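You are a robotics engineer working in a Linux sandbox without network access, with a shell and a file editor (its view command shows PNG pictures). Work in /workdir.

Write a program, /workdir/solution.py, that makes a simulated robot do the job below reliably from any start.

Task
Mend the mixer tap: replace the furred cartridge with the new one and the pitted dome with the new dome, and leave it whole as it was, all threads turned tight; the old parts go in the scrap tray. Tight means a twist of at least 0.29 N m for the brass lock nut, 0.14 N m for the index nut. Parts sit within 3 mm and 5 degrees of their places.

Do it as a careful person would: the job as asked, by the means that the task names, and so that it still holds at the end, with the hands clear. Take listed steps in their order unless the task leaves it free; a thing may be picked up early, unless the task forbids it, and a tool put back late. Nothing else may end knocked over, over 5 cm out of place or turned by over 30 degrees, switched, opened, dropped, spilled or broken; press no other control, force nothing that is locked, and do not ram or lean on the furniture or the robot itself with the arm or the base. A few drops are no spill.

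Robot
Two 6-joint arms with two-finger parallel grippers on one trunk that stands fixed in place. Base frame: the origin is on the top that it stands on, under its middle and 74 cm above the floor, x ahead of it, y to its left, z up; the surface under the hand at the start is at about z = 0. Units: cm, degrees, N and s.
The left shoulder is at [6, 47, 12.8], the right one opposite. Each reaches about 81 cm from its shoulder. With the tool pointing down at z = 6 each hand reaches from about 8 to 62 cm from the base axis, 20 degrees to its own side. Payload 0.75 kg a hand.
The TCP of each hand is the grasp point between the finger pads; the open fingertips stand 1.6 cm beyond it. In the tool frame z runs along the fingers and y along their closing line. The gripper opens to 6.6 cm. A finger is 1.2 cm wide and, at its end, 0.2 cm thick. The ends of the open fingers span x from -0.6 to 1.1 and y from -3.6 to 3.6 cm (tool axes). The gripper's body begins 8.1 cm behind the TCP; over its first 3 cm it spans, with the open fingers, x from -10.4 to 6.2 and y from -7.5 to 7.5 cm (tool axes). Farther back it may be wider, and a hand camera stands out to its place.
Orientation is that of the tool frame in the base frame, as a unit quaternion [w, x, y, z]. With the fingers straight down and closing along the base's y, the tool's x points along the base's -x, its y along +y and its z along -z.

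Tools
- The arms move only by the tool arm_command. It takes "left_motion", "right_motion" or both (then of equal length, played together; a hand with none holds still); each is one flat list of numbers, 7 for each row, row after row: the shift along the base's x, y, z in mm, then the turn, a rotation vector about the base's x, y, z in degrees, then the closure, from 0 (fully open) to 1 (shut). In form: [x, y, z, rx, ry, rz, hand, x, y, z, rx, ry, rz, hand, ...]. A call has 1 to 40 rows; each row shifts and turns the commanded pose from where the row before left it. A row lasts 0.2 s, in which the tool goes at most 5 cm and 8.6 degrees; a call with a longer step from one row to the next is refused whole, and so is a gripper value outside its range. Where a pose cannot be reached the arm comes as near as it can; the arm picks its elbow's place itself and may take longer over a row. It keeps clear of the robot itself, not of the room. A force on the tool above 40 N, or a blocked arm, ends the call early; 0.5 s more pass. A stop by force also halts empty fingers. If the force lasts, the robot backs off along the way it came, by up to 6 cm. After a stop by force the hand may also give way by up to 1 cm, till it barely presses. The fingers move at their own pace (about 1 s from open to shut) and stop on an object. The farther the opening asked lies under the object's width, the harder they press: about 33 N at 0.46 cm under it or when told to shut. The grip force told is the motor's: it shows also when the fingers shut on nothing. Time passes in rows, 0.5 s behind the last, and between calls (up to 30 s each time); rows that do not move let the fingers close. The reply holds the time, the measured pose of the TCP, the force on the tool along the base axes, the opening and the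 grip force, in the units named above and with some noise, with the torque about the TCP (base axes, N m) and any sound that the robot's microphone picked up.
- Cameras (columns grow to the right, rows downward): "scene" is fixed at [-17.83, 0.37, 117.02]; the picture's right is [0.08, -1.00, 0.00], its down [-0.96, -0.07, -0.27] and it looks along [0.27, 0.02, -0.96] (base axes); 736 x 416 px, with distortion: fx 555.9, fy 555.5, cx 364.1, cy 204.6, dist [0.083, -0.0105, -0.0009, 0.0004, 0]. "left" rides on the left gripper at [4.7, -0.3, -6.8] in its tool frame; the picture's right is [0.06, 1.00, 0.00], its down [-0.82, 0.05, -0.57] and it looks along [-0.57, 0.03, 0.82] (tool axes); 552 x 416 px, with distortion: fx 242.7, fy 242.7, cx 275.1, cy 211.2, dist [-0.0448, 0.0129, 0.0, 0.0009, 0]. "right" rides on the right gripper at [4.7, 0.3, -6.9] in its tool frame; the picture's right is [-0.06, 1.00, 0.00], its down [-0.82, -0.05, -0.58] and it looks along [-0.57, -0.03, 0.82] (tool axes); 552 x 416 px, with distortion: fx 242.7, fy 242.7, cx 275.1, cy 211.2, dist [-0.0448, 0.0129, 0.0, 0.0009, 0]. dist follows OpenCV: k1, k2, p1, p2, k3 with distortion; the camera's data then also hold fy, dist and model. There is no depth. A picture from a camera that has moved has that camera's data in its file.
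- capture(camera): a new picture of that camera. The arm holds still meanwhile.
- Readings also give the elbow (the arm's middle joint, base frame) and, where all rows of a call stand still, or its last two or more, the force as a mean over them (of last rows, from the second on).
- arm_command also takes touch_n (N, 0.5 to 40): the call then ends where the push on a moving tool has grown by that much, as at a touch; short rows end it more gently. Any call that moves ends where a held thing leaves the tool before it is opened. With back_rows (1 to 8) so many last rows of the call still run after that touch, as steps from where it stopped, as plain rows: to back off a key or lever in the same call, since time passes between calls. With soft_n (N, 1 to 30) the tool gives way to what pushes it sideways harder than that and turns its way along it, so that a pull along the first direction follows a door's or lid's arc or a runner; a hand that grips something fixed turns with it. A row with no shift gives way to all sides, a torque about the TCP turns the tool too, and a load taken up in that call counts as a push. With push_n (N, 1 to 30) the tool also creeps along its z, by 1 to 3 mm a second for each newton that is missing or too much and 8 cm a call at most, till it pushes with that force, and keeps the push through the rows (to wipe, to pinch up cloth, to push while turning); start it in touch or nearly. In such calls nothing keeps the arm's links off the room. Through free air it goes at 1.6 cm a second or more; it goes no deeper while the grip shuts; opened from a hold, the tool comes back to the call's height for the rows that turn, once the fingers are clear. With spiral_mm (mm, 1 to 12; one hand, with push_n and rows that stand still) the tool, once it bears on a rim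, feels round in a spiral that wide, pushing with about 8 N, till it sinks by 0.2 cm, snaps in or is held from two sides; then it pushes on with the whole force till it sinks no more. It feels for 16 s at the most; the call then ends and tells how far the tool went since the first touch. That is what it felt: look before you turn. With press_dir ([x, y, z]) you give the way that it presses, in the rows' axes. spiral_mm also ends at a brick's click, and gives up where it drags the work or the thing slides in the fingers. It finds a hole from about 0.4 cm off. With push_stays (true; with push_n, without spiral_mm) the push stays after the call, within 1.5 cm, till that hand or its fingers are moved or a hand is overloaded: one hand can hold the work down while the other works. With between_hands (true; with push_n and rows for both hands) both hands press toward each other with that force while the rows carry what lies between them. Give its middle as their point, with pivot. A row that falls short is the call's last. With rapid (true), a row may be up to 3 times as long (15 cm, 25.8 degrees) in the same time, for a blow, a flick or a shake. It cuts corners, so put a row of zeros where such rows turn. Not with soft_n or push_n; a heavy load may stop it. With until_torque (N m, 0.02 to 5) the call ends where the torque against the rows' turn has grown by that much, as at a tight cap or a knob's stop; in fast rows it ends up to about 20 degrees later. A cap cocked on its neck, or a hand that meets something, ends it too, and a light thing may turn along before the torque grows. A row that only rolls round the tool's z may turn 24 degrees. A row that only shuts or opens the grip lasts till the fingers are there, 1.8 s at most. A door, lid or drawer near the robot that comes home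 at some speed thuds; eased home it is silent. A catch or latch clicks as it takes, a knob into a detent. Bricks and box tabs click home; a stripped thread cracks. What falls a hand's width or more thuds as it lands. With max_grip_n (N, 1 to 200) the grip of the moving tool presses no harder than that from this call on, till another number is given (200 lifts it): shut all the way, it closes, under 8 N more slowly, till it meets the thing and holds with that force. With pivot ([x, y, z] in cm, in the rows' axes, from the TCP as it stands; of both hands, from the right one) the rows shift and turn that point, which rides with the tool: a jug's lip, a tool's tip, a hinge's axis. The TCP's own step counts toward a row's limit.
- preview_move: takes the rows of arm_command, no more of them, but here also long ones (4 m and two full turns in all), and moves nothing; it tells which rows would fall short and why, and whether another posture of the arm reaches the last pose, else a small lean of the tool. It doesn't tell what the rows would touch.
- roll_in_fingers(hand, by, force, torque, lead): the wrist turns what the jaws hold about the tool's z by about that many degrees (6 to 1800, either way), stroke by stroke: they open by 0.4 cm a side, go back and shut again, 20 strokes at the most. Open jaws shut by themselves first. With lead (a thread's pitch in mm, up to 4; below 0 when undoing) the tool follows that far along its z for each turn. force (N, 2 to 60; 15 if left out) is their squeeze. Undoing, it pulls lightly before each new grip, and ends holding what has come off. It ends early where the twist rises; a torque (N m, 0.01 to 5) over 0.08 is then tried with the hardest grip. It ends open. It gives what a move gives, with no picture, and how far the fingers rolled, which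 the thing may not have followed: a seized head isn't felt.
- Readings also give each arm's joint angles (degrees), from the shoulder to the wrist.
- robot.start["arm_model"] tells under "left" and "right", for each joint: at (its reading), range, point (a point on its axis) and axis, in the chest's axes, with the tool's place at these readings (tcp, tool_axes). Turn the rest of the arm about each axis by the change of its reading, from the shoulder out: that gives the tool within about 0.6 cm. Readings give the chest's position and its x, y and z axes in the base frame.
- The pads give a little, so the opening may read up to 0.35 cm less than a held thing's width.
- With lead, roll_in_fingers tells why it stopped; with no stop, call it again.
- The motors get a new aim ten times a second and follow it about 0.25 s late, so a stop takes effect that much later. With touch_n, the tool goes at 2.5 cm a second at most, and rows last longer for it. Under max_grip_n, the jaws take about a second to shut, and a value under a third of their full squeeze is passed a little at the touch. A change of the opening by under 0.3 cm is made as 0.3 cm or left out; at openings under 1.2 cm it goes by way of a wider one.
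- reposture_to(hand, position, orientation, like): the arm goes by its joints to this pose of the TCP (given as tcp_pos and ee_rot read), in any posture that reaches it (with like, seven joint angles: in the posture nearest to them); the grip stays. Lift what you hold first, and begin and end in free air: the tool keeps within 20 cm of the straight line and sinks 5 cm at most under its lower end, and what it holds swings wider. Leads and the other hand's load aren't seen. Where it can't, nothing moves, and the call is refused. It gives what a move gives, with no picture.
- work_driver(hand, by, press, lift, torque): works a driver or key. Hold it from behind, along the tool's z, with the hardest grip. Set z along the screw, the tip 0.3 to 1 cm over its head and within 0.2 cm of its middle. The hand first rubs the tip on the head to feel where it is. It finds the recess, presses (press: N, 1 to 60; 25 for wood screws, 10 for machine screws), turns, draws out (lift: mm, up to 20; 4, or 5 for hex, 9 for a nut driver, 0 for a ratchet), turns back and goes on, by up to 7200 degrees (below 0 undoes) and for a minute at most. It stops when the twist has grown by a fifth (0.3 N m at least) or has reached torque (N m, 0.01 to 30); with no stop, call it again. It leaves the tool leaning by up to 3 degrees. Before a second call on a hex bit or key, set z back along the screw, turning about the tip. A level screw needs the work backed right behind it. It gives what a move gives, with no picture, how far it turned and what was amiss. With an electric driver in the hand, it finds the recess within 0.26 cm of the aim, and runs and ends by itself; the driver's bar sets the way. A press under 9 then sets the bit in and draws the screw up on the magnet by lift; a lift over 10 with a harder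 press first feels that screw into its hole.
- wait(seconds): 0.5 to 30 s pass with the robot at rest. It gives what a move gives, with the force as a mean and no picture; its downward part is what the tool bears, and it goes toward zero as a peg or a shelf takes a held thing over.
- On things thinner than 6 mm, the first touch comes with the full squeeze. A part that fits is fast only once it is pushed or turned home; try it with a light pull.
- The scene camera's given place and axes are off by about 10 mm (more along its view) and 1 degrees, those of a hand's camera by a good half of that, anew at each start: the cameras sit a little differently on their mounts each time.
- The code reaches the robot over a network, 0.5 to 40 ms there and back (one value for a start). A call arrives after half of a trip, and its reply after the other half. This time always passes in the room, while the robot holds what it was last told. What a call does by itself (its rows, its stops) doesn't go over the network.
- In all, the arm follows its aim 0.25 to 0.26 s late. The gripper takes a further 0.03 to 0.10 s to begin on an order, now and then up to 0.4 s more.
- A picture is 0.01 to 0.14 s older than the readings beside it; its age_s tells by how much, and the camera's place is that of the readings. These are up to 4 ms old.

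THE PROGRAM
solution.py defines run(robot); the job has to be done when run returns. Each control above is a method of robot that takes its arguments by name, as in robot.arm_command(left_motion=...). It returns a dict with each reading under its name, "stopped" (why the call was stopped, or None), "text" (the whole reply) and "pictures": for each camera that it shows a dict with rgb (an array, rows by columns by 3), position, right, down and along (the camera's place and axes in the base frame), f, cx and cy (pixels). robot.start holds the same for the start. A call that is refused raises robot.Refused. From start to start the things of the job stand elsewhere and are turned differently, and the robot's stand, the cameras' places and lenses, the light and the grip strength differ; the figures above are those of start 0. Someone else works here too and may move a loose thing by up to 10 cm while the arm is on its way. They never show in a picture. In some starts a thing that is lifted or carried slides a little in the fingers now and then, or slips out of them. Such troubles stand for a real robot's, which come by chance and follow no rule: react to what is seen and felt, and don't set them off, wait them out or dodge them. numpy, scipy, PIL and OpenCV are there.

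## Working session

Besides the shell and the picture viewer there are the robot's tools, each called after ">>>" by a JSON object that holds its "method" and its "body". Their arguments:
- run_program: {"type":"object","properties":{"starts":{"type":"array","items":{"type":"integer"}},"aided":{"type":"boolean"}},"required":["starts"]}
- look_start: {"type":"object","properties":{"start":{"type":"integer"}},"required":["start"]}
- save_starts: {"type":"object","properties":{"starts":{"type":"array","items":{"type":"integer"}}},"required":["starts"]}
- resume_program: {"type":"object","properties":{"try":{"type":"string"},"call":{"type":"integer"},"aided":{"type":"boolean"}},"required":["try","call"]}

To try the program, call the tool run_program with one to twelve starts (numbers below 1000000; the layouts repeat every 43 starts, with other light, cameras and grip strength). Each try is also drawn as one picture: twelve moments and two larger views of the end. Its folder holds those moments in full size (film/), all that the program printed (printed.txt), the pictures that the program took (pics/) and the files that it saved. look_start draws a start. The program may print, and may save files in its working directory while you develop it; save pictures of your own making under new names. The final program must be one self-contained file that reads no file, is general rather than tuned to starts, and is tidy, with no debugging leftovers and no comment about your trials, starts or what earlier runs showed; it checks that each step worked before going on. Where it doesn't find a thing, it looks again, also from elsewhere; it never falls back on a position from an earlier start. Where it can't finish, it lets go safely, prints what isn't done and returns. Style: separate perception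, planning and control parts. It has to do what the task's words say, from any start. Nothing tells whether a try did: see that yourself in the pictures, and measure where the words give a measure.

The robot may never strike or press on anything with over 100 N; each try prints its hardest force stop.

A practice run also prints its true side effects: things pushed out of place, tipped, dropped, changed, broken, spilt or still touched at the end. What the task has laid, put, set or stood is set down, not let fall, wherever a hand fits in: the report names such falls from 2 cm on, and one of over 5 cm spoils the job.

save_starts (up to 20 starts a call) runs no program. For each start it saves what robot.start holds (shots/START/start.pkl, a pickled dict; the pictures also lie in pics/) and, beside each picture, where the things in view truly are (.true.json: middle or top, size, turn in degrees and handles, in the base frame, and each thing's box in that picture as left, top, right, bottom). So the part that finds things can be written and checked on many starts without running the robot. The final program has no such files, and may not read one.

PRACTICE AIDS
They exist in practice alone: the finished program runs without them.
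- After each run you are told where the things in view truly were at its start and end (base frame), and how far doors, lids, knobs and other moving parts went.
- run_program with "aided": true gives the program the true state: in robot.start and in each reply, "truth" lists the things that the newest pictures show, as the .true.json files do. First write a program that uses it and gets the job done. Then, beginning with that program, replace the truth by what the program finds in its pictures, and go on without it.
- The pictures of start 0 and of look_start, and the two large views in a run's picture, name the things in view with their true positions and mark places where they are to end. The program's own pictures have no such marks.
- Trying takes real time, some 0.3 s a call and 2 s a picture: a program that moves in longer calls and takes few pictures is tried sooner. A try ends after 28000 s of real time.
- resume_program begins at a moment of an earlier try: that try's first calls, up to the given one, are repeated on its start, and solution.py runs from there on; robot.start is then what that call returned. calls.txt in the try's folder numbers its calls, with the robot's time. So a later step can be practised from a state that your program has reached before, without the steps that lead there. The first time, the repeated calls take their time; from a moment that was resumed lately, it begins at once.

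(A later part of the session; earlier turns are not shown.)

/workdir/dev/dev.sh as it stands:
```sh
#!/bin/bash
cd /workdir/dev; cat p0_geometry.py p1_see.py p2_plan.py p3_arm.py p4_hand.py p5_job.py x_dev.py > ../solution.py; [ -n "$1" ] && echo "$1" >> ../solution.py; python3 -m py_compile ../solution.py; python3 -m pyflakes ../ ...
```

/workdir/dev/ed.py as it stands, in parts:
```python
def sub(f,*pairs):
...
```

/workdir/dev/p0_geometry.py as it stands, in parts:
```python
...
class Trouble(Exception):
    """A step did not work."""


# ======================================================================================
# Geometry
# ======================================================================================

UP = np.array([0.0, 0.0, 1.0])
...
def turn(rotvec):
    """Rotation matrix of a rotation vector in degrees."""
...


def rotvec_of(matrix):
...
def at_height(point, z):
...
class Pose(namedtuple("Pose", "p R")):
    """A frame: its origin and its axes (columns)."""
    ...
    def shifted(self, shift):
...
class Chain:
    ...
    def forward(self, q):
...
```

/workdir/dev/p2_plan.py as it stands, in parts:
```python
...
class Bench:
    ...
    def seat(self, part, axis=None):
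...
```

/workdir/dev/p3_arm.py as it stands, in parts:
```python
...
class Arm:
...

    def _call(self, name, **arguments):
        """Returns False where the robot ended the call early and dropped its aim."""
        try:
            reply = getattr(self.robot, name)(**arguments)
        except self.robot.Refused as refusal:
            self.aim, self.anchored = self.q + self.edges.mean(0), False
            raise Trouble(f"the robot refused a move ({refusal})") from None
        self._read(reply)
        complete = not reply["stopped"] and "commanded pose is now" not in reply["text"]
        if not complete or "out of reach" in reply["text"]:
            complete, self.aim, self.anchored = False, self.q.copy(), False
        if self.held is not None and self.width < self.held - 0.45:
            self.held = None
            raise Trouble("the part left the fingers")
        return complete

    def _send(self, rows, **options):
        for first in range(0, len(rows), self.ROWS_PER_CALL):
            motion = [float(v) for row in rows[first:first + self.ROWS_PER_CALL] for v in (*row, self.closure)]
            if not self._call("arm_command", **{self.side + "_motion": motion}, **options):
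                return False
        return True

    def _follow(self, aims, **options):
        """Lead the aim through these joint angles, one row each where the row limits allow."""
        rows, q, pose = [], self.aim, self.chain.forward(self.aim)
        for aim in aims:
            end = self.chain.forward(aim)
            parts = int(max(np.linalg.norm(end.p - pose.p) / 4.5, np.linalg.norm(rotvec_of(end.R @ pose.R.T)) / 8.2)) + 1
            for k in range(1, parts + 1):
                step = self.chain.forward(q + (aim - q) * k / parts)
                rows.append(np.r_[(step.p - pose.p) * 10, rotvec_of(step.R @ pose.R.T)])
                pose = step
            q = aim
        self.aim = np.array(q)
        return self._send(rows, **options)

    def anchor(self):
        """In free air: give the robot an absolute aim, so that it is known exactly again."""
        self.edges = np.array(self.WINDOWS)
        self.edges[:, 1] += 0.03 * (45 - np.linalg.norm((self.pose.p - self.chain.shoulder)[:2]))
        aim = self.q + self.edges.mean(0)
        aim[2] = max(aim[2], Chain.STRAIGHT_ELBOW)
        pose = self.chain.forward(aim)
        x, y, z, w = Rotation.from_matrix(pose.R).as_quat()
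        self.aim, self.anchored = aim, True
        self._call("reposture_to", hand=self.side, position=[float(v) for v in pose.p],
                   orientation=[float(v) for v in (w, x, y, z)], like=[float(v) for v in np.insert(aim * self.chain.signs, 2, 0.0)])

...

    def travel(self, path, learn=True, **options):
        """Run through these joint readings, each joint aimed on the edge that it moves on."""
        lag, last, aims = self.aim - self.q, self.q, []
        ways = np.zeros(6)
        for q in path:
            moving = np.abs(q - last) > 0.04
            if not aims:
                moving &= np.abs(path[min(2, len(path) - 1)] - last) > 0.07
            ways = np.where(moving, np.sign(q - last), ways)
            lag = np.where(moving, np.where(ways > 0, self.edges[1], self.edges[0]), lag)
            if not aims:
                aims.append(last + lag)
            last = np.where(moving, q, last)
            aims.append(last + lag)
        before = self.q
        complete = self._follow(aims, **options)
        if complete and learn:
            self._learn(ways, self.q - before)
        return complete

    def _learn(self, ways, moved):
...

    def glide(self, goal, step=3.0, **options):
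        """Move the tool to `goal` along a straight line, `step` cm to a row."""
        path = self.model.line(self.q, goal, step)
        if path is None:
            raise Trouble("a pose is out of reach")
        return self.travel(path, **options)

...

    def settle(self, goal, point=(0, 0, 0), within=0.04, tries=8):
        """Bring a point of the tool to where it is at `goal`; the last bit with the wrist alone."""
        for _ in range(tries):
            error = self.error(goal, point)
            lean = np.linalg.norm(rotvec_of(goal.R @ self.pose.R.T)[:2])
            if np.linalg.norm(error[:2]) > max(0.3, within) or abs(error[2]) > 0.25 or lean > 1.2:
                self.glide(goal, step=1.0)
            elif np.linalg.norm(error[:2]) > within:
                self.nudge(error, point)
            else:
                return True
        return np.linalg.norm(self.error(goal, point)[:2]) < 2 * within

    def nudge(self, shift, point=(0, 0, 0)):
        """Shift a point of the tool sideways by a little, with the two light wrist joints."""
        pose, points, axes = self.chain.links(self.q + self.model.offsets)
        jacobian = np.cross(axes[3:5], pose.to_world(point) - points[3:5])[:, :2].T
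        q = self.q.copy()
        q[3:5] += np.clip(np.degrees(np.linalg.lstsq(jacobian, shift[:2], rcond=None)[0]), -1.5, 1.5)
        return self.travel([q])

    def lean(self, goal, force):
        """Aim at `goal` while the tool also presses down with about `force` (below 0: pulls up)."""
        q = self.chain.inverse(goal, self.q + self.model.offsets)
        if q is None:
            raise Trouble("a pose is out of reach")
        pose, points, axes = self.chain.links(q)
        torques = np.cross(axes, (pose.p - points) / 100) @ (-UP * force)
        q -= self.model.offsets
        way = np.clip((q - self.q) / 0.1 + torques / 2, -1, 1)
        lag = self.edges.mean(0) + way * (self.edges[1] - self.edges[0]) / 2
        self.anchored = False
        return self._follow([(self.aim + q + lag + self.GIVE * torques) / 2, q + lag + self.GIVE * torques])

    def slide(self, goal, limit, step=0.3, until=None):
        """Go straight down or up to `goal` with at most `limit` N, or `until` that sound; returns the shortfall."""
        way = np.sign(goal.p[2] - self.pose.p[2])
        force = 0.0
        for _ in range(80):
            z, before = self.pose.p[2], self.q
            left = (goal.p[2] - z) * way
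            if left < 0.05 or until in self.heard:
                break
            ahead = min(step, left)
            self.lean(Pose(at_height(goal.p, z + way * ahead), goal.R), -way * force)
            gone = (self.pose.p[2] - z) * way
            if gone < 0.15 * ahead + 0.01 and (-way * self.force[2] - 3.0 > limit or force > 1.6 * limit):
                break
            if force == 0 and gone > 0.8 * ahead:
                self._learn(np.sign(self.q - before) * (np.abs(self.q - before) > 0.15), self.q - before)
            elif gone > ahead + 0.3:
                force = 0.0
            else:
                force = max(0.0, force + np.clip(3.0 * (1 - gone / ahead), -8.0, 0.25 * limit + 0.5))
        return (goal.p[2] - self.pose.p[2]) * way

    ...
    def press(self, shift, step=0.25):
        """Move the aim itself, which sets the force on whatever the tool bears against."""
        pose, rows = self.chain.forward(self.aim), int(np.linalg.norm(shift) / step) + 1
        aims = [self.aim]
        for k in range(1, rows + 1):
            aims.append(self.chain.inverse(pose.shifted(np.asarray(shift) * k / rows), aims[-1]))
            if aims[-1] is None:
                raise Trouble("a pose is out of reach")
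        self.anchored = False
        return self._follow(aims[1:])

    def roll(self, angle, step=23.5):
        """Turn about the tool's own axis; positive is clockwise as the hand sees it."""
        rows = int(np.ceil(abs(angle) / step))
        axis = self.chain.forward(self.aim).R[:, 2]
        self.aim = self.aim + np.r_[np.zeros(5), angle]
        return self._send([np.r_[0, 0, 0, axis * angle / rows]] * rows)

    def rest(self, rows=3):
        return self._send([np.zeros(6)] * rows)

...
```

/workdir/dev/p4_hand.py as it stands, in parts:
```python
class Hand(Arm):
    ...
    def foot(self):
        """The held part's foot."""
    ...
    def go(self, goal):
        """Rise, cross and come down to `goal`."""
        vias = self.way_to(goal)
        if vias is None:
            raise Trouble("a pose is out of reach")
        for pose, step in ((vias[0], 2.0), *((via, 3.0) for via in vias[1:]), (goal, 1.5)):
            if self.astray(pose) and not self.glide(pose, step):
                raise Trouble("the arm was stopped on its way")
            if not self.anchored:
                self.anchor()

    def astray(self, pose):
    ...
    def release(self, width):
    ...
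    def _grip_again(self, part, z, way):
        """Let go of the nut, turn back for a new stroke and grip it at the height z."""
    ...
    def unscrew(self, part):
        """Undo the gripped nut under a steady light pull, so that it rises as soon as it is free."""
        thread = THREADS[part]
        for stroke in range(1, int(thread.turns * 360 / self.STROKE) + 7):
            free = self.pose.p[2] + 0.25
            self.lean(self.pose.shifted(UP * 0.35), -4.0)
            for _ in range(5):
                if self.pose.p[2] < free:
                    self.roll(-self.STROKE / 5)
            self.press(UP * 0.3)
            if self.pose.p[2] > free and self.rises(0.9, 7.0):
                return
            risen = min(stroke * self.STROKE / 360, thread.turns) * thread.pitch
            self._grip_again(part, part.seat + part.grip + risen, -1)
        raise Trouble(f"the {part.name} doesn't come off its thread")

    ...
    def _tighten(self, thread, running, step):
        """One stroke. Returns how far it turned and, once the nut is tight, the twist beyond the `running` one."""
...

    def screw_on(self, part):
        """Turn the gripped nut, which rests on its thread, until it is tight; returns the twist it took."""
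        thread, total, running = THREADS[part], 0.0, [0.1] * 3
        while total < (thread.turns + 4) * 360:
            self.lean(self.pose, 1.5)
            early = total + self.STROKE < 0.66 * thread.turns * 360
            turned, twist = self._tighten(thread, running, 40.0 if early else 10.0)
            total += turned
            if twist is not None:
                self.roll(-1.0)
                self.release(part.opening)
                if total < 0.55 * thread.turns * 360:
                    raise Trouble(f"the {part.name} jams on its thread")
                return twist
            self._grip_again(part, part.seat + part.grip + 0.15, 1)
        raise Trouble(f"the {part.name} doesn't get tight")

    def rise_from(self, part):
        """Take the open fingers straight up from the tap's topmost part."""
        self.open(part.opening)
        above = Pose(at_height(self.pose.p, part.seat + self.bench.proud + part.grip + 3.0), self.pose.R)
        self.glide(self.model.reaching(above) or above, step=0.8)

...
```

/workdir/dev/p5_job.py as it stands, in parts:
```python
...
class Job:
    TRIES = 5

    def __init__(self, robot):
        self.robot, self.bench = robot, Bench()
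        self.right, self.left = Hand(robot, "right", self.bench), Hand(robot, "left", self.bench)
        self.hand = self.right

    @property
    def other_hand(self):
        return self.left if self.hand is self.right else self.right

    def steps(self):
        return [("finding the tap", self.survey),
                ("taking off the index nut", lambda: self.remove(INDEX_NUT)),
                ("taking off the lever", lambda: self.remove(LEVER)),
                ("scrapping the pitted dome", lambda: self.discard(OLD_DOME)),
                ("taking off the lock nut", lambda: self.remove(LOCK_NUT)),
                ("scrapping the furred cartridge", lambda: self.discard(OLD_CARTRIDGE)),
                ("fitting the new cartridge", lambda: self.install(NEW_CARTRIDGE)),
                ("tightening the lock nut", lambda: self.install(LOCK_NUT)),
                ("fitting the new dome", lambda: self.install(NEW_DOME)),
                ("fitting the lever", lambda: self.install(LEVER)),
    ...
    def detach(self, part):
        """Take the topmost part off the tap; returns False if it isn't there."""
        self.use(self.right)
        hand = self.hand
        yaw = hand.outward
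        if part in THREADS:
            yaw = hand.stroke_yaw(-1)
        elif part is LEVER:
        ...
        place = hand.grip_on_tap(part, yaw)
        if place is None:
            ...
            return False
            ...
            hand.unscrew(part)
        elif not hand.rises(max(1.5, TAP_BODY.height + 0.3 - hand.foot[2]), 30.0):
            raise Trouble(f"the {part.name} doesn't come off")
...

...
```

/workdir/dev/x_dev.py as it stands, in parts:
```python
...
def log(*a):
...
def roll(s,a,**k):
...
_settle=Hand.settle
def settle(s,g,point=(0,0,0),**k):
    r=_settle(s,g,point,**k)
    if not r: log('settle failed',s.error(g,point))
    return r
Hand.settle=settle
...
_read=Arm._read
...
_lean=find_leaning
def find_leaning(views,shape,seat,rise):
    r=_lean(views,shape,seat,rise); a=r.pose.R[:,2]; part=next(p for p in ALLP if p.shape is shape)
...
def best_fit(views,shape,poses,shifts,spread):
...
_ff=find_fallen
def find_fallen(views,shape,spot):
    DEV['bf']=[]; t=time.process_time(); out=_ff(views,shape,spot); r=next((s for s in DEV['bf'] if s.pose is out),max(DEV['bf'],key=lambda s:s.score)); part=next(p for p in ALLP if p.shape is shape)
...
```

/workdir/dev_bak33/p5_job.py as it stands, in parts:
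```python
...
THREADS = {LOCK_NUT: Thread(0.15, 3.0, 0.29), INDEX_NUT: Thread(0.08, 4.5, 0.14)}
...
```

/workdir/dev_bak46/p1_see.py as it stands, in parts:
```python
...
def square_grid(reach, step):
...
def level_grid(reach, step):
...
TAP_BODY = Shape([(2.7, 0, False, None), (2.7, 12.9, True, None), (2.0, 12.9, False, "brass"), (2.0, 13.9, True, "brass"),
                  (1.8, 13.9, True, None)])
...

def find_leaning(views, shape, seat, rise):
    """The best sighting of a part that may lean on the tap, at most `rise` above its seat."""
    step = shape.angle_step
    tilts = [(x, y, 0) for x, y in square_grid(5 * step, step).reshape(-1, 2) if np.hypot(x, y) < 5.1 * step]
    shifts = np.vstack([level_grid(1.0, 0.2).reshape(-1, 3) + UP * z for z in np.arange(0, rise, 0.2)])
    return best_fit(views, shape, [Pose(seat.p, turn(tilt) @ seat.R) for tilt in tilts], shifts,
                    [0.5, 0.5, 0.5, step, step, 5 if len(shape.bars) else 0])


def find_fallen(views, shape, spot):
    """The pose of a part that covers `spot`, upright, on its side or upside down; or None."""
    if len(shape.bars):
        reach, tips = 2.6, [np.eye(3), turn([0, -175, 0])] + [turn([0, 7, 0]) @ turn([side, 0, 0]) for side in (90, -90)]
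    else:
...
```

```bash
cd /workdir/dev && cp -r /workdir/dev /workdir/dev_bak48 && cat ed.py && cat > e1.py <<'EOF'
from ed import sub
sub('p0_geometry.py',
 ('''    """A step did not work."""
''','''    """A step did not work."""


class Stopped(Trouble):
    """The robot ended a move early."""
'''))
sub('p1_see.py',
 (('def find_leaning(', 'def find_fallen('), '''def find_leaning(views, shape, seat, rise):
    """The best sighting of a part that may lean on the tap, at most `rise` above its seat; upright in case of doubt."""
    step, swivel = shape.angle_step, 5 if len(shape.bars) else 0
    rises = UP * np.arange(0, rise, 0.2)[:, None]
    upright = best_fit(views, shape, [seat], rises, [0.08, 0.08, 0.3, 0, 0, swivel])
    tilts = [(x, y, 0) for x, y in square_grid(5 * step, step).reshape(-1, 2) if np.hypot(x, y) < 5.1 * step]
    shifts = (level_grid(1.0, 0.2).reshape(-1, 1, 3) + rises).reshape(-1, 3)
    leaning = best_fit(views, shape, [Pose(seat.p, turn(tilt) @ seat.R) for tilt in tilts], shifts,
                       [0.5, 0.5, 0.5, step, step, swivel])
    return upright if upright.score > leaning.score - 0.06 else leaning


'''))
sub('p3_arm.py',
 (('    def _call(self', '    def anchor(self'), '''    def _call(self, name, **arguments):
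        try:
            reply = getattr(self.robot, name)(**arguments)
        except self.robot.Refused as refusal:
            self.aim, self.anchored = self.q + self.edges.mean(0), False
            raise Trouble(f"the robot refused a move ({refusal})") from None
        self._read(reply)
        stopped = reply["stopped"] or "commanded pose is now" in reply["text"] or "out of reach" in reply["text"]
        if stopped:  # the robot has dropped its aim
            self.aim, self.anchored = self.q.copy(), False
        if self.held is not None and self.width < self.held - 0.45:
            self.held = None
            raise Trouble("the part left the fingers")
        if stopped:
            raise Stopped("the arm was stopped on its way")

    def _send(self, rows, **options):
        for first in range(0, len(rows), self.ROWS_PER_CALL):
            motion = [float(v) for row in rows[first:first + self.ROWS_PER_CALL] for v in (*row, self.closure)]
            self._call("arm_command", **{self.side + "_motion": motion}, **options)

    def _follow(self, aims):
        """Lead the aim through these joint angles, one row each where the row limits allow."""
        rows, q, pose = [], self.aim, self.chain.forward(self.aim)
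        for aim in aims:
            end = self.chain.forward(aim)
            length = max(np.linalg.norm(end.p - pose.p) / 4.5, np.linalg.norm(rotvec_of(end.R @ pose.R.T)) / 8.2)
            for joints in np.linspace(q, aim, int(length) + 2)[1:]:
                step = self.chain.forward(joints)
                rows.append(np.r_[(step.p - pose.p) * 10, rotvec_of(step.R @ pose.R.T)])
                pose = step
            q = aim
        self.aim = np.array(q)
        self._send(rows + [np.zeros(6)] * (2 if self.stretched else 0))

'''),
 ('''    @property
    def twist(self):''','''    @property
    def stretched(self):
        """A nearly straight arm takes longer to follow its aim, and is stiffer."""
        return self.aim[2] < 50

    @property
    def twist(self):'''),
 ('def travel(self, path, learn=True, **options):','def travel(self, path):'),
 ('''        complete = self._follow(aims, **options)
        if complete and learn:
            self._learn(ways, self.q - before)
        return complete
''','''        self._follow(aims)
        self._learn(ways, self.q - before)
'''),
 ('def glide(self, goal, step=3.0, **options):','def glide(self, goal, step=3.0):'),
 ('        return self.travel(path, **options)','        self.travel(path)'),
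 (('    def settle(self', '    def nudge(self'), '''    def settle(self, goal, point=(0, 0, 0), within=0.04):
        """Bring a point of the tool to where it is at `goal`; the last bit with the wrist alone.

        Friction makes the joints move in jerks, so the longer it takes, the more is let pass."""
        for slack in np.maximum(1.0, np.linspace(0.4, 3.4, 21)):
            error = self.error(goal, point)
            aside, lean = np.linalg.norm(error[:2]), np.linalg.norm(rotvec_of(goal.R @ self.pose.R.T)[:2])
            if aside > max(0.3, within * slack) or abs(error[2]) > 0.25 * slack or lean > 1.2 * slack:
                self.glide(goal, step=1.0)
            elif aside > within * slack:
                self.nudge(error, point)
            else:
                return
        raise Trouble("the hand doesn't come to its place")

'''),
 ('        return self.travel([q])','        self.travel([q])'),
 ('        return self._follow([(self.aim + q + lag','        self._follow([(self.aim + q + lag'),
 ('''            self.lean(Pose(at_height(goal.p, z + way * ahead), goal.R), -way * force)
''','''            try:
                self.lean(Pose(at_height(goal.p, z + way * ahead), goal.R), -way * force)
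            except Stopped:
                break
'''),
 ('        return self._follow(aims[1:])','        self._follow(aims[1:])'),
 ('        return self._send([np.r_[0, 0, 0, axis','        self._send([np.r_[0, 0, 0, axis'),
 ('        return self._send([np.zeros(6)] * rows)','        self._send([np.zeros(6)] * rows)'),
)
sub('p4_hand.py',
 ('''            if self.astray(pose) and not self.glide(pose, step):
                raise Trouble("the arm was stopped on its way")
''','''            if self.astray(pose):
                self.glide(pose, step)
'''),
 ('self.lean(self.pose.shifted(UP * 0.35), -4.0)','self.lean(self.pose.shifted(UP * (0.2 if self.stretched else 0.35)), -4.0)'),
 (('    def screw_on(self', '    def rise_from(self'), '''    def screw_on(self, part):
        """Turn the gripped nut, which rests on its thread, till it proves tight in two grips; returns the twist."""
        thread, total, running, was_tight = THREADS[part], 0.0, [0.1] * 3, False
        while total < (thread.turns + 4) * 360:
            self.lean(self.pose, 1.5)
            early = total + self.STROKE < 0.66 * thread.turns * 360
            turned, twist = self._tighten(thread, running, 3.0 if was_tight else 40.0 if early else 10.0)
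            total += turned
            if twist:
                self.roll(-1.0)
            if twist and was_tight and turned < 45:
                self.release(part.opening)
                if total < 0.55 * thread.turns * 360:
                    raise Trouble(f"the {part.name} jams on its thread")
                return twist
            was_tight = bool(twist)
            self._grip_again(part, part.seat + part.grip + 0.15, 1)
        raise Trouble(f"the {part.name} doesn't get tight")

'''))
sub('p5_job.py',
 ('elif not hand.rises(max(1.5, TAP_BODY.height + 0.3 - hand.foot[2]), 30.0):','elif not hand.rises(max(1.5, TAP_BODY.height + 0.3 - hand.foot[2]), 10.0 if part in THREADS else 30.0):'))
sub('x_dev.py',
 ('''    r=_settle(s,g,point,**k)
    if not r: log('settle failed',s.error(g,point))
    return r''','''    n=DEV['n']; _settle(s,g,point,**k)
    if DEV['n']-n>8: log('settle slow',DEV['n']-n,s.error(g,point),'elbow %.0f'%s.q[2])'''))
EOF
python3 e1.py && ./dev.sh && grep -n "glide(\|\.travel(\|\.roll(\|\.lean(\|\.press(" p4_hand.py p5_job.py | grep -v "^\S* *\(self\|hand\)\.\(glide\|roll\|lean\|press\)"; python3 - <<'EOF'
import numpy as np
print(np.maximum(1.0, np.linspace(0.4, 3.4, 21)))
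EOF
```

```text
def sub(f,*pairs):
    s=open(f).read()
    for a,b in pairs:
        if isinstance(a,tuple):
            i=s.index(a[0]); j=s.index(a[1],i) if a[1] else len(s); s=s[:i]+b+s[j:]
        else:
            assert a in s,(f,a); s=s.replace(a,b)
    open(f,'w').write(s)
[1.   1.   1.   1.   1.   1.15 1.3  1.45 1.6  1.75 1.9  2.05 2.2  2.35
 2.5  2.65 2.8  2.95 3.1  3.25 3.4 ]
```

>>> {"method": "run_program", "body": {"starts": [105,108,109,148,151,152,130,142,143,146], "aided": true}}

```text
start 105: the program ran to its end; ended at 1510 s after 1270 calls; force stops 0; side effects: none; picture: runs/049_start105/film.png
truly, at the start (base frame, cm): new cartridge middle [9.6, -11.4, 5.0], turned 46.0 degrees; new dome middle [14.4, -0.7, 2.2], turned 162.0 degrees; tap lever middle [22.3, 3.0, 19.0], turned -150.0 degrees; index nut middle [24.0, 0.0, 20.5], turned -150.0 degrees; pitted dome middle [24.0, 0.0, 15.1], turned -150.0 degrees; mixer scrap top [20.6, -29.3, 0.4], turned 29.0 degrees; tap leaflet middle [42.1, 39.7, 13.3], turned -76.0 degrees; scrap tray middle [20.6, -29.3, 1.3], turned 29.0 degrees; large float middle [5.0, -24.0, 1.3], turned -79.0 degrees
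truly, at the end (base frame, cm): new dome middle [24.0, -0.1, 15.1], turned -153.0 degrees; tap lever middle [22.2, 2.9, 19.0], turned -149.0 degrees; index nut middle [24.0, 0.0, 20.5], turned -68.0 degrees; furred cartridge middle [22.0, -24.9, 5.4], turned -151.0 degrees; pitted dome middle [20.0, -32.2, 2.6], turned -151.0 degrees; mixer scrap top [20.6, -29.3, 0.4], turned 29.0 degrees; tap leaflet middle [42.1, 39.7, 13.3], turned -76.0 degrees; scrap tray middle [20.6, -29.3, 1.3], turned 29.0 degrees; easing oil cap middle [66.0, -58.0, 15.2], turned -103.0 degrees
The lock nut is tightened to about 0.47 N m.
The index nut is tightened to about 0.32 N m.
The tap is mended.

start 108: the program ran to its end; ended at 1400 s after 1198 calls; force stops 0; side effects: none; picture: runs/049_start108/film.png
truly, at the start (base frame, cm): new cartridge middle [32.4, -8.4, 5.0], turned -62.0 degrees; new dome middle [13.4, -5.6, 2.2], turned -158.0 degrees; tap lever middle [22.3, 3.0, 19.0], turned -150.0 degrees; index nut middle [24.0, 0.0, 20.5], turned -150.0 degrees; pitted dome middle [24.0, 0.0, 15.1], turned -150.0 degrees; mixer scrap top [18.9, -21.9, 0.4], turned -103.0 degrees; scrap tray middle [18.9, -21.9, 1.3], turned -103.0 degrees; tap leaflet middle [46.0, 27.5, 13.3], turned -83.0 degrees; large float middle [5.0, -24.0, 1.3], turned -79.0 degrees
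truly, at the end (base frame, cm): new dome middle [24.0, 0.0, 15.1], turned -69.0 degrees; tap lever middle [22.3, 3.0, 19.0], turned -151.0 degrees; index nut middle [24.0, 0.0, 20.5], turned -64.0 degrees; furred cartridge middle [16.4, -18.3, 5.4], turned -135.0 degrees; pitted dome middle [20.3, -24.7, 2.6], turned 165.0 degrees; tap leaflet middle [46.0, 27.5, 13.3], turned -83.0 degrees; easing oil cap middle [66.0, -58.0, 15.2], turned -103.0 degrees; scrap tray middle [18.9, -21.9, 1.3], turned -103.0 degrees
The lock nut is not where it was; trying again.
The lock nut is tightened to about 0.49 N m.
The index nut is tightened to about 0.31 N m.
The tap is mended.

start 109: the program ran to its end; ended at 1502 s after 1281 calls; force stops 0; side effects: none; picture: runs/049_start109/film.png
truly, at the start (base frame, cm): new cartridge middle [29.8, -6.6, 5.0], turned -49.0 degrees; new dome middle [13.4, 13.9, 2.2], turned 172.0 degrees; tap lever middle [17.3, 3.0, 19.0], turned -150.0 degrees; index nut middle [19.0, 0.0, 20.5], turned -150.0 degrees; pitted dome middle [19.0, 0.0, 15.1], turned -150.0 degrees; mixer scrap top [26.6, -19.9, 0.4], turned -115.0 degrees; tap leaflet middle [43.9, 36.0, 13.3], turned -109.0 degrees; scrap tray middle [26.6, -19.9, 1.3], turned -115.0 degrees; large float middle [0.0, -24.0, 1.3], turned -79.0 degrees
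truly, at the end (base frame, cm): new cartridge middle [19.0, 0.0, 15.6], turned -64.0 degrees; new dome middle [19.0, 0.0, 15.1], turned -174.0 degrees; brass lock nut middle [19.0, 0.0, 14.7], turned -179.0 degrees; tap lever middle [17.2, 2.9, 19.0], turned -149.0 degrees; index nut middle [19.0, 0.0, 20.5], turned -62.0 degrees; furred cartridge middle [25.2, -15.3, 5.4], turned -166.0 degrees; pitted dome middle [27.6, -22.5, 2.6], turned -106.0 degrees; mixer scrap top [26.6, -19.9, 0.4], turned -115.0 degrees; tap leaflet middle [43.9, 36.0, 13.3], turned -109.0 degrees; easing oil cap middle [61.0, -58.0, 15.2], turned -103.0 degrees; tap grease lid middle [59.0, -45.0, 4.2], turned -86.0 degrees; easing oil can middle [61.0, -58.0, 8.0], turned -103.0 degrees; tap grease tub middle [59.0, -45.0, 2.4], turned -86.0 degrees
The part left the fingers; trying again.
The lock nut is tightened to about 0.61 N m.
The index nut is tightened to about 0.36 N m.
The tap is mended.

start 148: the program ran to its end; ended at 1335 s after 1155 calls; force stops 0; side effects: none; picture: runs/049_start148/film.png
truly, at the start (base frame, cm): new cartridge middle [9.6, -11.4, 5.0], turned 46.0 degrees; new dome middle [14.4, -0.7, 2.2], turned 162.0 degrees; tap lever middle [22.3, 3.0, 19.0], turned -150.0 degrees; index nut middle [24.0, 0.0, 20.5], turned -150.0 degrees; pitted dome middle [24.0, 0.0, 15.1], turned -150.0 degrees; mixer scrap top [20.6, -29.3, 0.4], turned 29.0 degrees; tap leaflet middle [42.1, 39.7, 13.3], turned -76.0 degrees; scrap tray middle [20.6, -29.3, 1.3], turned 29.0 degrees; large float middle [5.0, -24.0, 1.3], turned -79.0 degrees
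truly, at the end (base frame, cm): new dome middle [24.0, 0.1, 15.1], turned -156.0 degrees; tap lever middle [22.3, 2.9, 19.0], turned -149.0 degrees; index nut middle [24.0, 0.0, 20.5], turned -66.0 degrees; furred cartridge middle [21.7, -25.1, 5.4], turned -151.0 degrees; pitted dome middle [19.8, -32.3, 2.6], turned -151.0 degrees; mixer scrap top [20.6, -29.3, 0.4], turned 29.0 degrees; tap leaflet middle [42.1, 39.7, 13.3], turned -76.0 degrees; scrap tray middle [20.6, -29.3, 1.3], turned 29.0 degrees; easing oil cap middle [66.0, -58.0, 15.2], turned -103.0 degrees
The lock nut is tightened to about 0.57 N m.
The index nut is tightened to about 0.32 N m.
The tap is mended.

start 151: the program ran to its end; ended at 1313 s after 1130 calls; force stops 0; side effects: none; picture: runs/049_start151/film.png
truly, at the start (base frame, cm): new cartridge middle [32.4, -8.4, 5.0], turned -62.0 degrees; new dome middle [13.4, -5.6, 2.2], turned -158.0 degrees; tap lever middle [22.3, 3.0, 19.0], turned -150.0 degrees; index nut middle [24.0, 0.0, 20.5], turned -150.0 degrees; pitted dome middle [24.0, 0.0, 15.1], turned -150.0 degrees; mixer scrap top [18.9, -21.9, 0.4], turned -103.0 degrees; tap leaflet middle [46.0, 27.5, 13.3], turned -83.0 degrees; scrap tray middle [18.9, -21.9, 1.3], turned -103.0 degrees; large float middle [5.0, -24.0, 1.3], turned -79.0 degrees
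truly, at the end (base frame, cm): new dome middle [23.9, 0.0, 15.1], turned -69.0 degrees; tap lever middle [22.3, 3.0, 19.0], turned -151.0 degrees; index nut middle [24.0, 0.0, 20.5], turned -82.0 degrees; furred cartridge middle [16.5, -18.3, 5.4], turned -150.0 degrees; pitted dome middle [20.2, -24.7, 2.6], turned 166.0 degrees; mixer scrap top [18.9, -21.9, 0.4], turned -103.0 degrees; tap leaflet middle [46.0, 27.5, 13.3], turned -83.0 degrees; easing oil cap middle [66.0, -58.0, 15.2], turned -103.0 degrees; scrap tray middle [18.9, -21.9, 1.3], turned -103.0 degrees
The lock nut is tightened to about 0.63 N m.
The index nut is tightened to about 0.28 N m.
The tap is mended.

start 152: the program ran to its end; ended at 1363 s after 828 calls; force stops 3, the hardest at 44 N; side effects: none; picture: runs/049_start152/film.png
truly, at the start (base frame, cm): new cartridge middle [29.8, -6.6, 5.0], turned -49.0 degrees; new dome middle [13.4, 13.9, 2.2], turned 172.0 degrees; tap lever middle [17.3, 3.0, 19.0], turned -150.0 degrees; index nut middle [19.0, 0.0, 20.5], turned -150.0 degrees; pitted dome middle [19.0, 0.0, 15.1], turned -150.0 degrees; mixer scrap top [26.6, -19.9, 0.4], turned -115.0 degrees; scrap tray middle [26.6, -19.9, 1.3], turned -115.0 degrees; tap leaflet middle [43.9, 36.0, 13.3], turned -109.0 degrees; large float middle [0.0, -24.0, 1.3], turned -79.0 degrees
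truly, at the end (base frame, cm): new cartridge middle [29.8, -6.6, 5.0], turned -49.0 degrees; new dome middle [12.6, 15.4, 2.2], turned 175.0 degrees; tap lever middle [17.3, 3.0, 19.0], turned -150.0 degrees; pitted dome middle [19.0, 0.0, 15.1], turned -150.0 degrees; mixer scrap top [26.6, -19.9, 0.4], turned -115.0 degrees; tap leaflet middle [43.6, 36.0, 13.3], turned -109.0 degrees; easing oil cap middle [61.0, -58.0, 15.2], turned -103.0 degrees; tap grease lid middle [59.0, -45.0, 4.2], turned -86.0 degrees; easing oil can middle [61.0, -58.0, 8.0], turned -103.0 degrees; tap grease tub middle [59.0, -45.0, 2.4], turned -86.0 degrees
The part left the fingers; trying again.
The arm was stopped on its way; trying again.
The arm was stopped on its way; trying again.
The arm was stopped on its way; trying again.
Stopped: the arm was stopped on its way. Not done: taking off the index nut, taking off the lever, scrapping the pitted dome, taking off the lock nut, scrapping the furred cartridge, fitting the new cartridge, tightening the lock nut, fitting the new dome, fitting the lever, tightening the index nut, checking the scrap tray.

start 130: the program ran to its end; ended at 1441 s after 1215 calls; force stops 0; side effects: none; picture: runs/049_start130/film.png
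truly, at the start (base frame, cm): new cartridge middle [30.6, 12.4, 5.0], turned 169.0 degrees; new dome middle [37.1, -9.6, 2.2], turned -168.0 degrees; tap lever middle [22.3, 3.0, 19.0], turned -150.0 degrees; index nut middle [24.0, 0.0, 20.5], turned -150.0 degrees; pitted dome middle [24.0, 0.0, 15.1], turned -150.0 degrees; mixer scrap top [25.5, -28.1, 0.4], turned -77.0 degrees; tap leaflet middle [40.4, 41.1, 13.3], turned -85.0 degrees; scrap tray middle [25.5, -28.1, 1.3], turned -77.0 degrees; large float middle [5.0, -24.0, 1.3], turned -79.0 degrees
truly, at the end (base frame, cm): new cartridge middle [24.0, 0.0, 15.6], turned 139.0 degrees; new dome middle [24.0, 0.1, 15.1], turned -166.0 degrees; brass lock nut middle [24.0, 0.0, 14.7], turned -172.0 degrees; tap lever middle [22.2, 2.9, 19.0], turned -149.0 degrees; index nut middle [24.0, 0.0, 20.5], turned -63.0 degrees; furred cartridge middle [27.9, -24.4, 5.4], turned -165.0 degrees; pitted dome middle [23.9, -30.7, 2.6], turned -180.0 degrees; mixer scrap top [25.5, -28.1, 0.4], turned -77.0 degrees; tap leaflet middle [40.4, 41.1, 13.3], turned -85.0 degrees; scrap tray middle [25.5, -28.1, 1.3], turned -77.0 degrees; easing oil cap middle [66.0, -58.0, 15.2], turned -103.0 degrees
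The lock nut is tightened to about 0.49 N m.
The new dome is not where it was; trying again.
The index nut is tightened to about 0.23 N m.
The tap is mended.

start 142: the program ran to its end; ended at 1901 s after 1525 calls; force stops 1, the hardest at 40 N; side effects: none; picture: runs/049_start142/film.png
truly, at the start (base frame, cm): new cartridge middle [32.0, 10.9, 5.0], turned 52.0 degrees; new dome middle [18.8, -0.1, 2.2], turned -117.0 degrees; tap lever middle [32.3, -2.0, 19.0], turned -150.0 degrees; index nut middle [34.0, -5.0, 20.5], turned -150.0 degrees; pitted dome middle [34.0, -5.0, 15.1], turned -150.0 degrees; mixer scrap top [40.9, -22.5, 0.4], turned -82.0 degrees; tap leaflet middle [52.3, 33.4, 13.3], turned -110.0 degrees; scrap tray middle [40.9, -22.5, 1.3], turned -82.0 degrees; large float middle [15.0, -29.0, 1.3], turned -79.0 degrees
truly, at the end (base frame, cm): new cartridge middle [34.0, -5.0, 15.6], turned -1.0 degrees; new dome middle [33.9, -4.9, 15.1], turned -132.0 degrees; brass lock nut middle [34.0, -5.0, 14.7], turned -177.0 degrees; tap lever middle [32.3, -2.0, 19.0], turned -150.0 degrees; index nut middle [34.0, -5.0, 20.5], turned -64.0 degrees; furred cartridge middle [37.3, -19.8, 5.4], turned 163.0 degrees; pitted dome middle [43.2, -24.3, 2.6], turned -152.0 degrees; mixer scrap top [40.9, -22.5, 0.4], turned -82.0 degrees; tap leaflet middle [52.5, 33.7, 13.3], turned -110.0 degrees; large float middle [15.0, -29.0, 1.3], turned -79.0 degrees; small float middle [7.0, -65.0, 1.1], turned -7.0 degrees
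The part left the fingers; trying again.
The lock nut is tightened to about 0.56 N m.
The hand can't bring the index nut onto the tap; trying again.
The hand can't bring the index nut onto the tap; trying again.
The index nut is tightened to about 0.22 N m.
The tap is mended.

start 143: the program ran to its end; ended at 1383 s after 1210 calls; force stops 0; side effects: none; picture: runs/049_start143/film.png
truly, at the start (base frame, cm): new cartridge middle [14.6, -12.4, 5.0], turned -102.0 degrees; new dome middle [12.6, 8.3, 2.2], turned -101.0 degrees; tap lever middle [22.3, 3.0, 19.0], turned -150.0 degrees; index nut middle [24.0, 0.0, 20.5], turned -150.0 degrees; pitted dome middle [24.0, 0.0, 15.1], turned -150.0 degrees; mixer scrap top [30.5, -32.7, 0.4], turned -111.0 degrees; scrap tray middle [30.5, -32.7, 1.3], turned -111.0 degrees; tap leaflet middle [48.5, 27.0, 13.3], turned -89.0 degrees; large float middle [5.0, -24.0, 1.3], turned -79.0 degrees
truly, at the end (base frame, cm): new dome middle [24.0, -0.1, 15.1], turned -55.0 degrees; tap lever middle [22.3, 3.0, 19.0], turned -150.0 degrees; index nut middle [24.0, 0.0, 20.5], turned -67.0 degrees; furred cartridge middle [28.5, -28.8, 5.4], turned 165.0 degrees; pitted dome middle [31.8, -35.6, 2.6], turned 165.0 degrees; mixer scrap top [30.5, -32.7, 0.4], turned -111.0 degrees; tap leaflet middle [48.5, 27.0, 13.3], turned -89.0 degrees; scrap tray middle [30.5, -32.7, 1.3], turned -111.0 degrees; easing oil cap middle [66.0, -58.0, 15.2], turned -103.0 degrees
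The lock nut is tightened to about 0.58 N m.
The index nut is tightened to about 0.32 N m.
The tap is mended.

start 146: the program ran to its end; ended at 1270 s after 1142 calls; force stops 0; side effects: none; picture: runs/049_start146/film.png
truly, at the start (base frame, cm): new cartridge middle [9.0, -14.7, 5.0], turned 160.0 degrees; new dome middle [39.2, 4.0, 2.2], turned -30.0 degrees; tap lever middle [22.3, 3.0, 19.0], turned -150.0 degrees; index nut middle [24.0, 0.0, 20.5], turned -150.0 degrees; pitted dome middle [24.0, 0.0, 15.1], turned -150.0 degrees; mixer scrap top [22.6, -31.4, 0.4], turned -107.0 degrees; scrap tray middle [22.6, -31.4, 1.3], turned -107.0 degrees; tap leaflet middle [54.7, 31.4, 13.3], turned -92.0 degrees; large float middle [5.0, -24.0, 1.3], turned -79.0 degrees
truly, at the end (base frame, cm): new dome middle [24.0, 0.0, 15.1], turned 0.0 degrees; tap lever middle [22.4, 3.0, 19.0], turned -152.0 degrees; index nut middle [24.0, 0.0, 20.5], turned -80.0 degrees; furred cartridge middle [20.6, -27.2, 5.4], turned -149.0 degrees; pitted dome middle [24.0, -33.9, 2.6], turned 170.0 degrees; mixer scrap top [22.6, -31.4, 0.4], turned -107.0 degrees; tap leaflet middle [54.7, 31.4, 13.3], turned -92.0 degrees; scrap tray middle [22.6, -31.4, 1.3], turned -107.0 degrees; easing oil cap middle [66.0, -58.0, 15.2], turned -103.0 degrees
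The lock nut is tightened to about 0.49 N m.
The index nut is tightened to about 0.27 N m.
The tap is mended.
```

```bash
cd /workdir/runs/049_start152 && cut -c1-230 log.txt | sed -n 12,140p
```

```text
  71   fit_tap [., ., .] index nut 19.70 0.80 3 -> None [3, 3, 3, 3, 2, 3, 3, 4, 4, 4] q 30 [-0.02 -0.52 -0.33  3.78 -2.53 -1.51  1.12  0.08 -0.98  0.05  0.15 -0.87] [19.08  0.72  0.56]
  71  swing 0.22 -> None
  71 TAP [18.9   0.77  0.  ]/1 true [19.  0.  0.] lever 120.0 tray [ 26.77 -19.09   0.  ]/66 [26.6, -19.9, 1.3] [('new cartridge', array([29.94, -5.72, -0.03]), [29.8, -6.6, 5.0]), ('new dome', array([13.08, 14.12,  0.05]), [13.4,
  71 > remove index nut
  71  > detach index nut
  71   > grip_on_tap index nut -42.64
  76    see_on_tap index nut -> [18.89  0.77 19.65]/120 s0.64 TRUE [19.   0.  19.7] tilt 0 err [-0.   -0.01 -0.05]
  85    slide [18.9   0.77 21.7 ]/y-43/t0 4.00 -> -0.06 p [18.84  0.91 21.64] F [ 2.4 11.9  3.2]
  87    close 30.00 -> 2.24
  87   > unscrew index nut
 103    close 30.00 -> 2.28
 120    close 30.00 -> 2.30
 133    close 30.00 -> 2.30
 145    close 30.00 -> 2.30
 157    close 30.00 -> 2.26
 168    close 30.00 -> 2.26
 174    TEXT arm_command ['heard: thud', 'stopped in row 4 (right hand): the held thing left the tool; the commanded pose is now the measured one']
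 174    !! TROUBLE in slide the part left the fingers p [18.87  0.89 24.15] w 0.0
 174  > free_hand
 179  > detach index nut
 179   > grip_on_tap index nut -42.64
 195    find_leaning [22, 23, 24] [18.82  1.21 20.27]/98 s0.17 tilt 56 dir -28 mid [19.41  0.9  20.72] [([13.8, 11.5, 0.8], 180)]
 195    see_on_tap index nut -> None s0.64
 195  > pick index nut
 195   > stand_up index nut
 195    > locate index nut
 195     > seek_fallen index nut [18.9   0.77  0.  ]/0
 205      find_covered [25, 26, 27] [(33.0, -4.9), (18.2, 18.8)]
 219      find_fallen [28, 29, 30] [33.  -4.9  0. ] [31.23 -4.26  1.19]/side41 s0.18 all ['0.00', '0.18', '0.12'] mid [31.84 -3.74  1.19] [([13.8, 11.5, 0.8], 180)] 1s NO
 229      find_covered [32] []
 233      find_covered [33] []
 241      find_covered [34, 35] []
 251      find_covered [36, 37, 38] [(32.6, -4.0)]
 251      > seek_standing index nut [18.9   0.77  0.  ]/0
 254          find 39 index nut [[ 24.51 -11.67  -0.  ]/-0 s0.00, [ 24.52 -11.68  -0.  ]/-0 s0.00, [ 24.5  -11.67  -0.  ]/-0 s0.00]
 257          find 40 index nut []
 261          find 41 index nut [[ 24.34 -11.73  -0.01]/0 s0.00, [ 26.65 -12.52  -0.  ]/-0 s0.00, [ 31.45 -12.55  -0.  ]/0 s0.00]
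 266          find 42 index nut [[30.93 -4.09  0.01]/0 s0.00, [31.65 -0.92 -0.  ]/0 s0.00, [31.64 -0.92 -0.  ]/-0 s0.00]
 269          find 43 index nut [[29.54 -4.81  0.01]/0 s0.00, [ 33.93 -16.    -0.  ]/-0 s0.00, [31.9  -1.47 -0.  ]/0 s0.00]
 272          find 44 index nut [[29.66 -5.06  0.01]/-0 s0.00, [32.99 -4.   -0.01]/0 s0.00, [32.13 -2.8  -0.  ]/-0 s0.00]
 275          find 45 index nut [[  2.21 -23.38  -0.  ]/-0 s0.00, [  1.99 -22.79  -0.  ]/-0 s0.00, [  0.86 -21.66  -0.  ]/-0 s0.00]
 278          find 46 index nut [[29.57 -5.42 -0.  ]/0 s0.00, [30.96 -2.62 -0.  ]/0 s0.00, [31.94 -3.69  0.  ]/0 s0.00]
 282          find 47 index nut [[ -0.69 -22.75  -0.  ]/-0 s0.00, [  0.75 -25.24   0.  ]/0 s0.00, [ -0.24 -22.24  -0.  ]/-0 s0.00]
 285          find 48 index nut [[30.22 -3.64  0.  ]/-0 s0.00, [31.18 -0.94 -0.01]/0 s0.00, [ 25.1  -10.31  -0.  ]/0 s0.00]
 288          find 49 index nut [[30.81 -4.78  0.  ]/0 s0.00, [29.69 -1.65 -0.01]/-0 s0.00, [31.04 -3.02 -0.01]/-0 s0.00]
 291          find 50 index nut [[ 31.12 -23.49  -0.  ]/-0 s0.00, [ 31.66 -22.26  -0.  ]/0 s0.00, [ 30.36 -25.79   0.  ]/-0 s0.00]
 295          find 51 index nut [[31.6  -4.96 -0.  ]/0 s0.00]
 298          find 52 index nut [[30.99  0.36 -0.01]/0 s0.00]
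 302          find 53 index nut [[30.43 -6.35  0.02]/0 s0.00, [32.92 -3.78  0.  ]/0 s0.00, [33.48 -5.18 -0.01]/0 s0.00]
 306          find 54 index nut [[14.05 16.84  0.  ]/0 s0.00, [29.74 -4.74  0.01]/0 s0.00, [31.59 -4.55 -0.  ]/-0 s0.00]
 310          find 55 index nut [[  1.54 -22.68   0.  ]/-0 s0.00, [ -0.4  -26.12  -0.  ]/-0 s0.00, [  1.87 -23.88  -0.  ]/-0 s0.00]
 313          find 56 index nut [[ 5.95 14.06 -0.  ]/-0 s0.00, [29.1  -5.05  0.01]/0 s0.00, [28.84 -4.71 -0.  ]/0 s0.00]
 316          find 57 index nut [[  1.99 -23.07  -0.  ]/-0 s0.00, [ 24.4  -11.83  -0.  ]/0 s0.00, [30.98 -6.46  0.01]/0 s0.00]
 319          find 58 index nut [[31.12 -4.66  0.  ]/0 s0.00, [31.2  -6.29 -0.  ]/-0 s0.00, [30.05 -4.98  0.  ]/0 s0.00]
 320          find 59 index nut [[30.87 -6.54  0.  ]/-0 s0.00, [38.02 -2.11  0.  ]/0 s0.00, [ -2.86 -26.08  -0.  ]/0 s0.00]
 320     USE left
 328     fit_fingers . 6.59 -> 0.97
 328     > calibrate [18.9   0.77  0.  ]/1 0.30 lever 17.30
 342         find 61 lever [[18.31  2.26 18.64]/121 s0.47, [14.42  5.19 16.18]/-49 s0.16]
 342         find 62 lever [[18.86 -0.14 17.14]/119 s0.64, [15.7   4.58 13.98]/-70 s0.23]
 342         find 63 lever [[17.8   1.45 19.29]/119 s0.39, [17.54  1.43 13.91]/120 s0.24]
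 342         find 64 lever [[18.79 -0.42 16.68]/119 s0.55, [16.01  4.72 15.31]/87 s0.13]
 342      fit_tap [., ., .] lever 17.30 -> None [1, 1, 1, 1] q 1 [-0.24 -0.11  0.18  1.08 -0.33  0.6  -0.27  0.37  0.86 -0.09 -0.09  0.06] [19.02  0.09  0.77]
 342         find 61 lever [[18.76  1.18 18.05]/119 s0.53]
 342         find 62 lever [[19.06 -0.18 17.17]/118 s0.64]
 342         find 63 lever [[19.21 -0.24 17.04]/118 s0.60]
 342         find 64 lever [[19.13 -0.1  17.15]/119 s0.55]
 342      fit_tap [., ., .] lever 17.30 -> None [2, 2, 3, 2] q 9 [-0.12  0.22 -0.5   0.57  0.53  0.36 -0.26  0.3   0.87 -0.17  0.39  0.1 ] [19.02  0.05 -0.59]
 342         find 61 lever [[19.09 -0.31 17.06]/120 s0.64]
 342         find 62 lever [[19.   -0.08 17.21]/119 s0.64]
 342         find 63 lever [[19.09 -0.05 17.08]/119 s0.60]
 342         find 64 lever [[19.03 -0.01 17.23]/120 s0.55]
 342      fit_tap [., ., .] lever 17.30 -> None [2, 2, 3, 2] q 9 [-0.16  0.17 -0.38  0.57  0.49 -0.11 -0.26  0.3   0.87 -0.18  0.39  0.1 ] [19.02  0.09 -0.13]
 363         find 61 lever [[19.13 -0.25 17.02]/121 s0.64]
 363         find 62 lever [[19.03 -0.05 17.17]/119 s0.64]
 363         find 63 lever [[19.1  -0.02 17.05]/119 s0.60]
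 363         find 64 lever [[19.03  0.02 17.22]/120 s0.55]
 363         find 65 lever [[19.07  0.04 17.29]/120 s0.63]
 363         find 66 lever [[18.84 -0.32 16.46]/120 s0.66]
 363         find 67 lever [[18.87  0.78 17.94]/121 s0.32]
 363         find 68 lever [[19.05  0.06 17.26]/120 s0.66]
 363         find 69 lever [[19.29  0.33 16.51]/120 s0.50]
 363         find 70 lever [[19.12 -0.05 17.21]/121 s0.62]
 363      fit_tap [., ., .] lever 17.30 1.50 9 -> None [2, 2, 3, 2, 4, 2, 2, 2, 2, 3] q 21 [-0.27  0.18 -0.42  0.71  0.54 -0.24 -0.26  0.31  0.87 -0.17  0.32  0.05] [19.02  0.08  0.1 ]
 363         find 61 lever [[19.1  -0.21 17.07]/121 s0.63]
 363         find 62 lever [[19.01 -0.03 17.21]/119 s0.64]
 363         find 63 lever [[19.07 -0.02 17.11]/119 s0.60]
 363         find 64 lever [[19.02  0.07 17.28]/120 s0.54]
 363         find 65 lever [[19.01  0.03 17.23]/119 s0.62]
 363         find 66 lever [[18.94 -0.15 16.77]/121 s0.64]
 363         find 67 lever [[18.98  0.04 17.31]/121 s0.64]
 363         find 68 lever [[19.01  0.05 17.27]/120 s0.66]
 363         find 69 lever [[19.11  0.04 16.9 ]/119 s0.62]
 363         find 70 lever [[19.09 -0.07 17.22]/121 s0.62]
 363      fit_tap [., ., .] lever 17.30 0.80 3 -> None [2, 2, 3, 2, 4, 2, 2, 2, 2, 3] q 22 [-0.22  0.02 -0.26  0.65  0.38 -0.13 -0.27  0.31  0.87 -0.17  0.3   0.08] [19.02  0.03  0.02]
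 363     > seek_fallen index nut [18.9   0.77  0.  ]/0
 372      find_covered [71, 72, 73] [(31.5, -8.6), (8.6, 7.5), (11.7, 18.8)]
 386      find_fallen [74, 75, 76] [8.63 7.53 0.  ] [10.95 10.12  1.12]/side-152 s0.14 all ['0.00', '0.14', '0.06'] mid [10.25  9.74  1.12] [([13.8, 11.5, 0.8], 180)] 1s NO
 406      find_fallen [78, 79, 80] [11.7 18.8  0. ] [11.78 19.69  1.23]/side-74 s0.20 all ['0.00', '0.20', '0.07'] mid [12.01 18.92  1.23] [([13.8, 11.5, 0.8], 180)] 1s NO
 413      find_covered [81, 82] [(31.2, -8.4), (43.1, 15.3)]
 420      TEXT arm_command ['stopped in row 18 (left hand): the force on the tool passed its limit at 40 N (the readings are from after the stop); the commanded pose is now the measured one']
 420      !! TROUBLE in seek_fallen the arm was stopped on its way p [42.11 12.13 13.25] w 6.59
 420  > free_hand
 425  > pick index nut
 425   USE right
 428   > stand_up index nut
 428    > locate index nut
 428     > seek_fallen index nut [18.9   0.77  0.  ]/0
 439      find_covered [84, 85, 86] [(33.0, -4.9), (18.1, 18.8)]
 453      find_fallen [87, 88, 89] [32.97 -4.86  0.  ] [32.6  -3.49  1.41]/side-142 s0.19 all ['0.00', '0.19', '0.12'] mid [31.97 -3.98  1.41] [] 1s NO
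 463      find_covered [91] []
 468      find_covered [92] []
 476      find_covered [93, 94] [(-3.0, 5.4)]
 490      find_covered [96, 97, 98] [(32.6, -3.8)]
 490      > seek_standing index nut [18.9   0.77  0.  ]/0
 493          find 99 index nut [[ 24.56 -11.62   0.  ]/0 s0.00, [ 24.56 -11.63   0.  ]/-0 s0.00, [ 24.57 -11.62   0.  ]/-0 s0.00]
 496          find 100 index nut []
 499          find 101 index nut [[ 24.36 -11.87  -0.  ]/-0 s0.00, [ 26.81 -12.61  -0.  ]/-0 s0.00, [31.63 -5.65  0.  ]/-0 s0.00]
 504          find 102 index nut [[ 34.05 -15.28  -0.  ]/-0 s0.00, [31.01 -3.85  0.  ]/0 s0.00, [30.26 -0.35 -0.  ]/-0 s0.00]
 508          find 103 index nut [[29.56 -4.75  0.  ]/0 s0.00, [ 24.38 -10.75   0.  ]/-0 s0.00, [ 34.63 -15.24  -0.  ]/-0 s0.00]
 511          find 104 index nut [[29.67 -5.01  0.01]/-0 s0.00, [33.   -3.93  0.  ]/-0 s0.00, [32.05 -2.91 -0.  ]/0 s0.00]
 514          find 105 index nut [[  2.07 -23.    -0.01]/-0 s0.00, [  1.62 -25.26   0.  ]/-0 s0.00, [  1.73 -25.17  -0.  ]/-0 s0.00]
 517          find 106 index nut [[  0.95 -21.33  -0.  ]/-0 s0.00, [30.52 -5.79 -0.  ]/-0 s0.00, [29.63 -5.42  0.  ]/0 s0.00]
 521          find 107 index nut [[  0.68 -25.25   0.  ]/0 s0.00, [  0.72 -25.23   0.  ]/0 s0.00, [ -0.28 -22.25   0.  ]/-0 s0.00]
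 524          find 108 index nut [[30.04 -4.34  0.01]/-0 s0.00, [31.68 -0.05  0.  ]/0 s0.00, [ 25.01 -10.26  -0.  ]/0 s0.00]
 528          find 109 index nut [[29.67 -4.62  0.01]/0 s0.00, [29.63 -1.78 -0.01]/0 s0.00, [ 24.49 -10.4    0.  ]/0 s0.00]
 531          find 110 index nut [[ 32.57 -19.99  -0.  ]/-0 s0.00, [ 34.34 -15.89  -0.  ]/0 s0.00, [ 34.61 -15.47  -0.  ]/-0 s0.00]
 535          find 111 index nut [[31.56 -4.86 -0.  ]/0 s0.00, [31.6  -4.87 -0.  ]/-0 s0.00, [31.61 -4.87  0.  ]/-0 s0.00]
 539          find 112 index nut [[31.18  1.78  0.01]/-0 s0.00, [31.81  0.19 -0.01]/0 s0.00]
```

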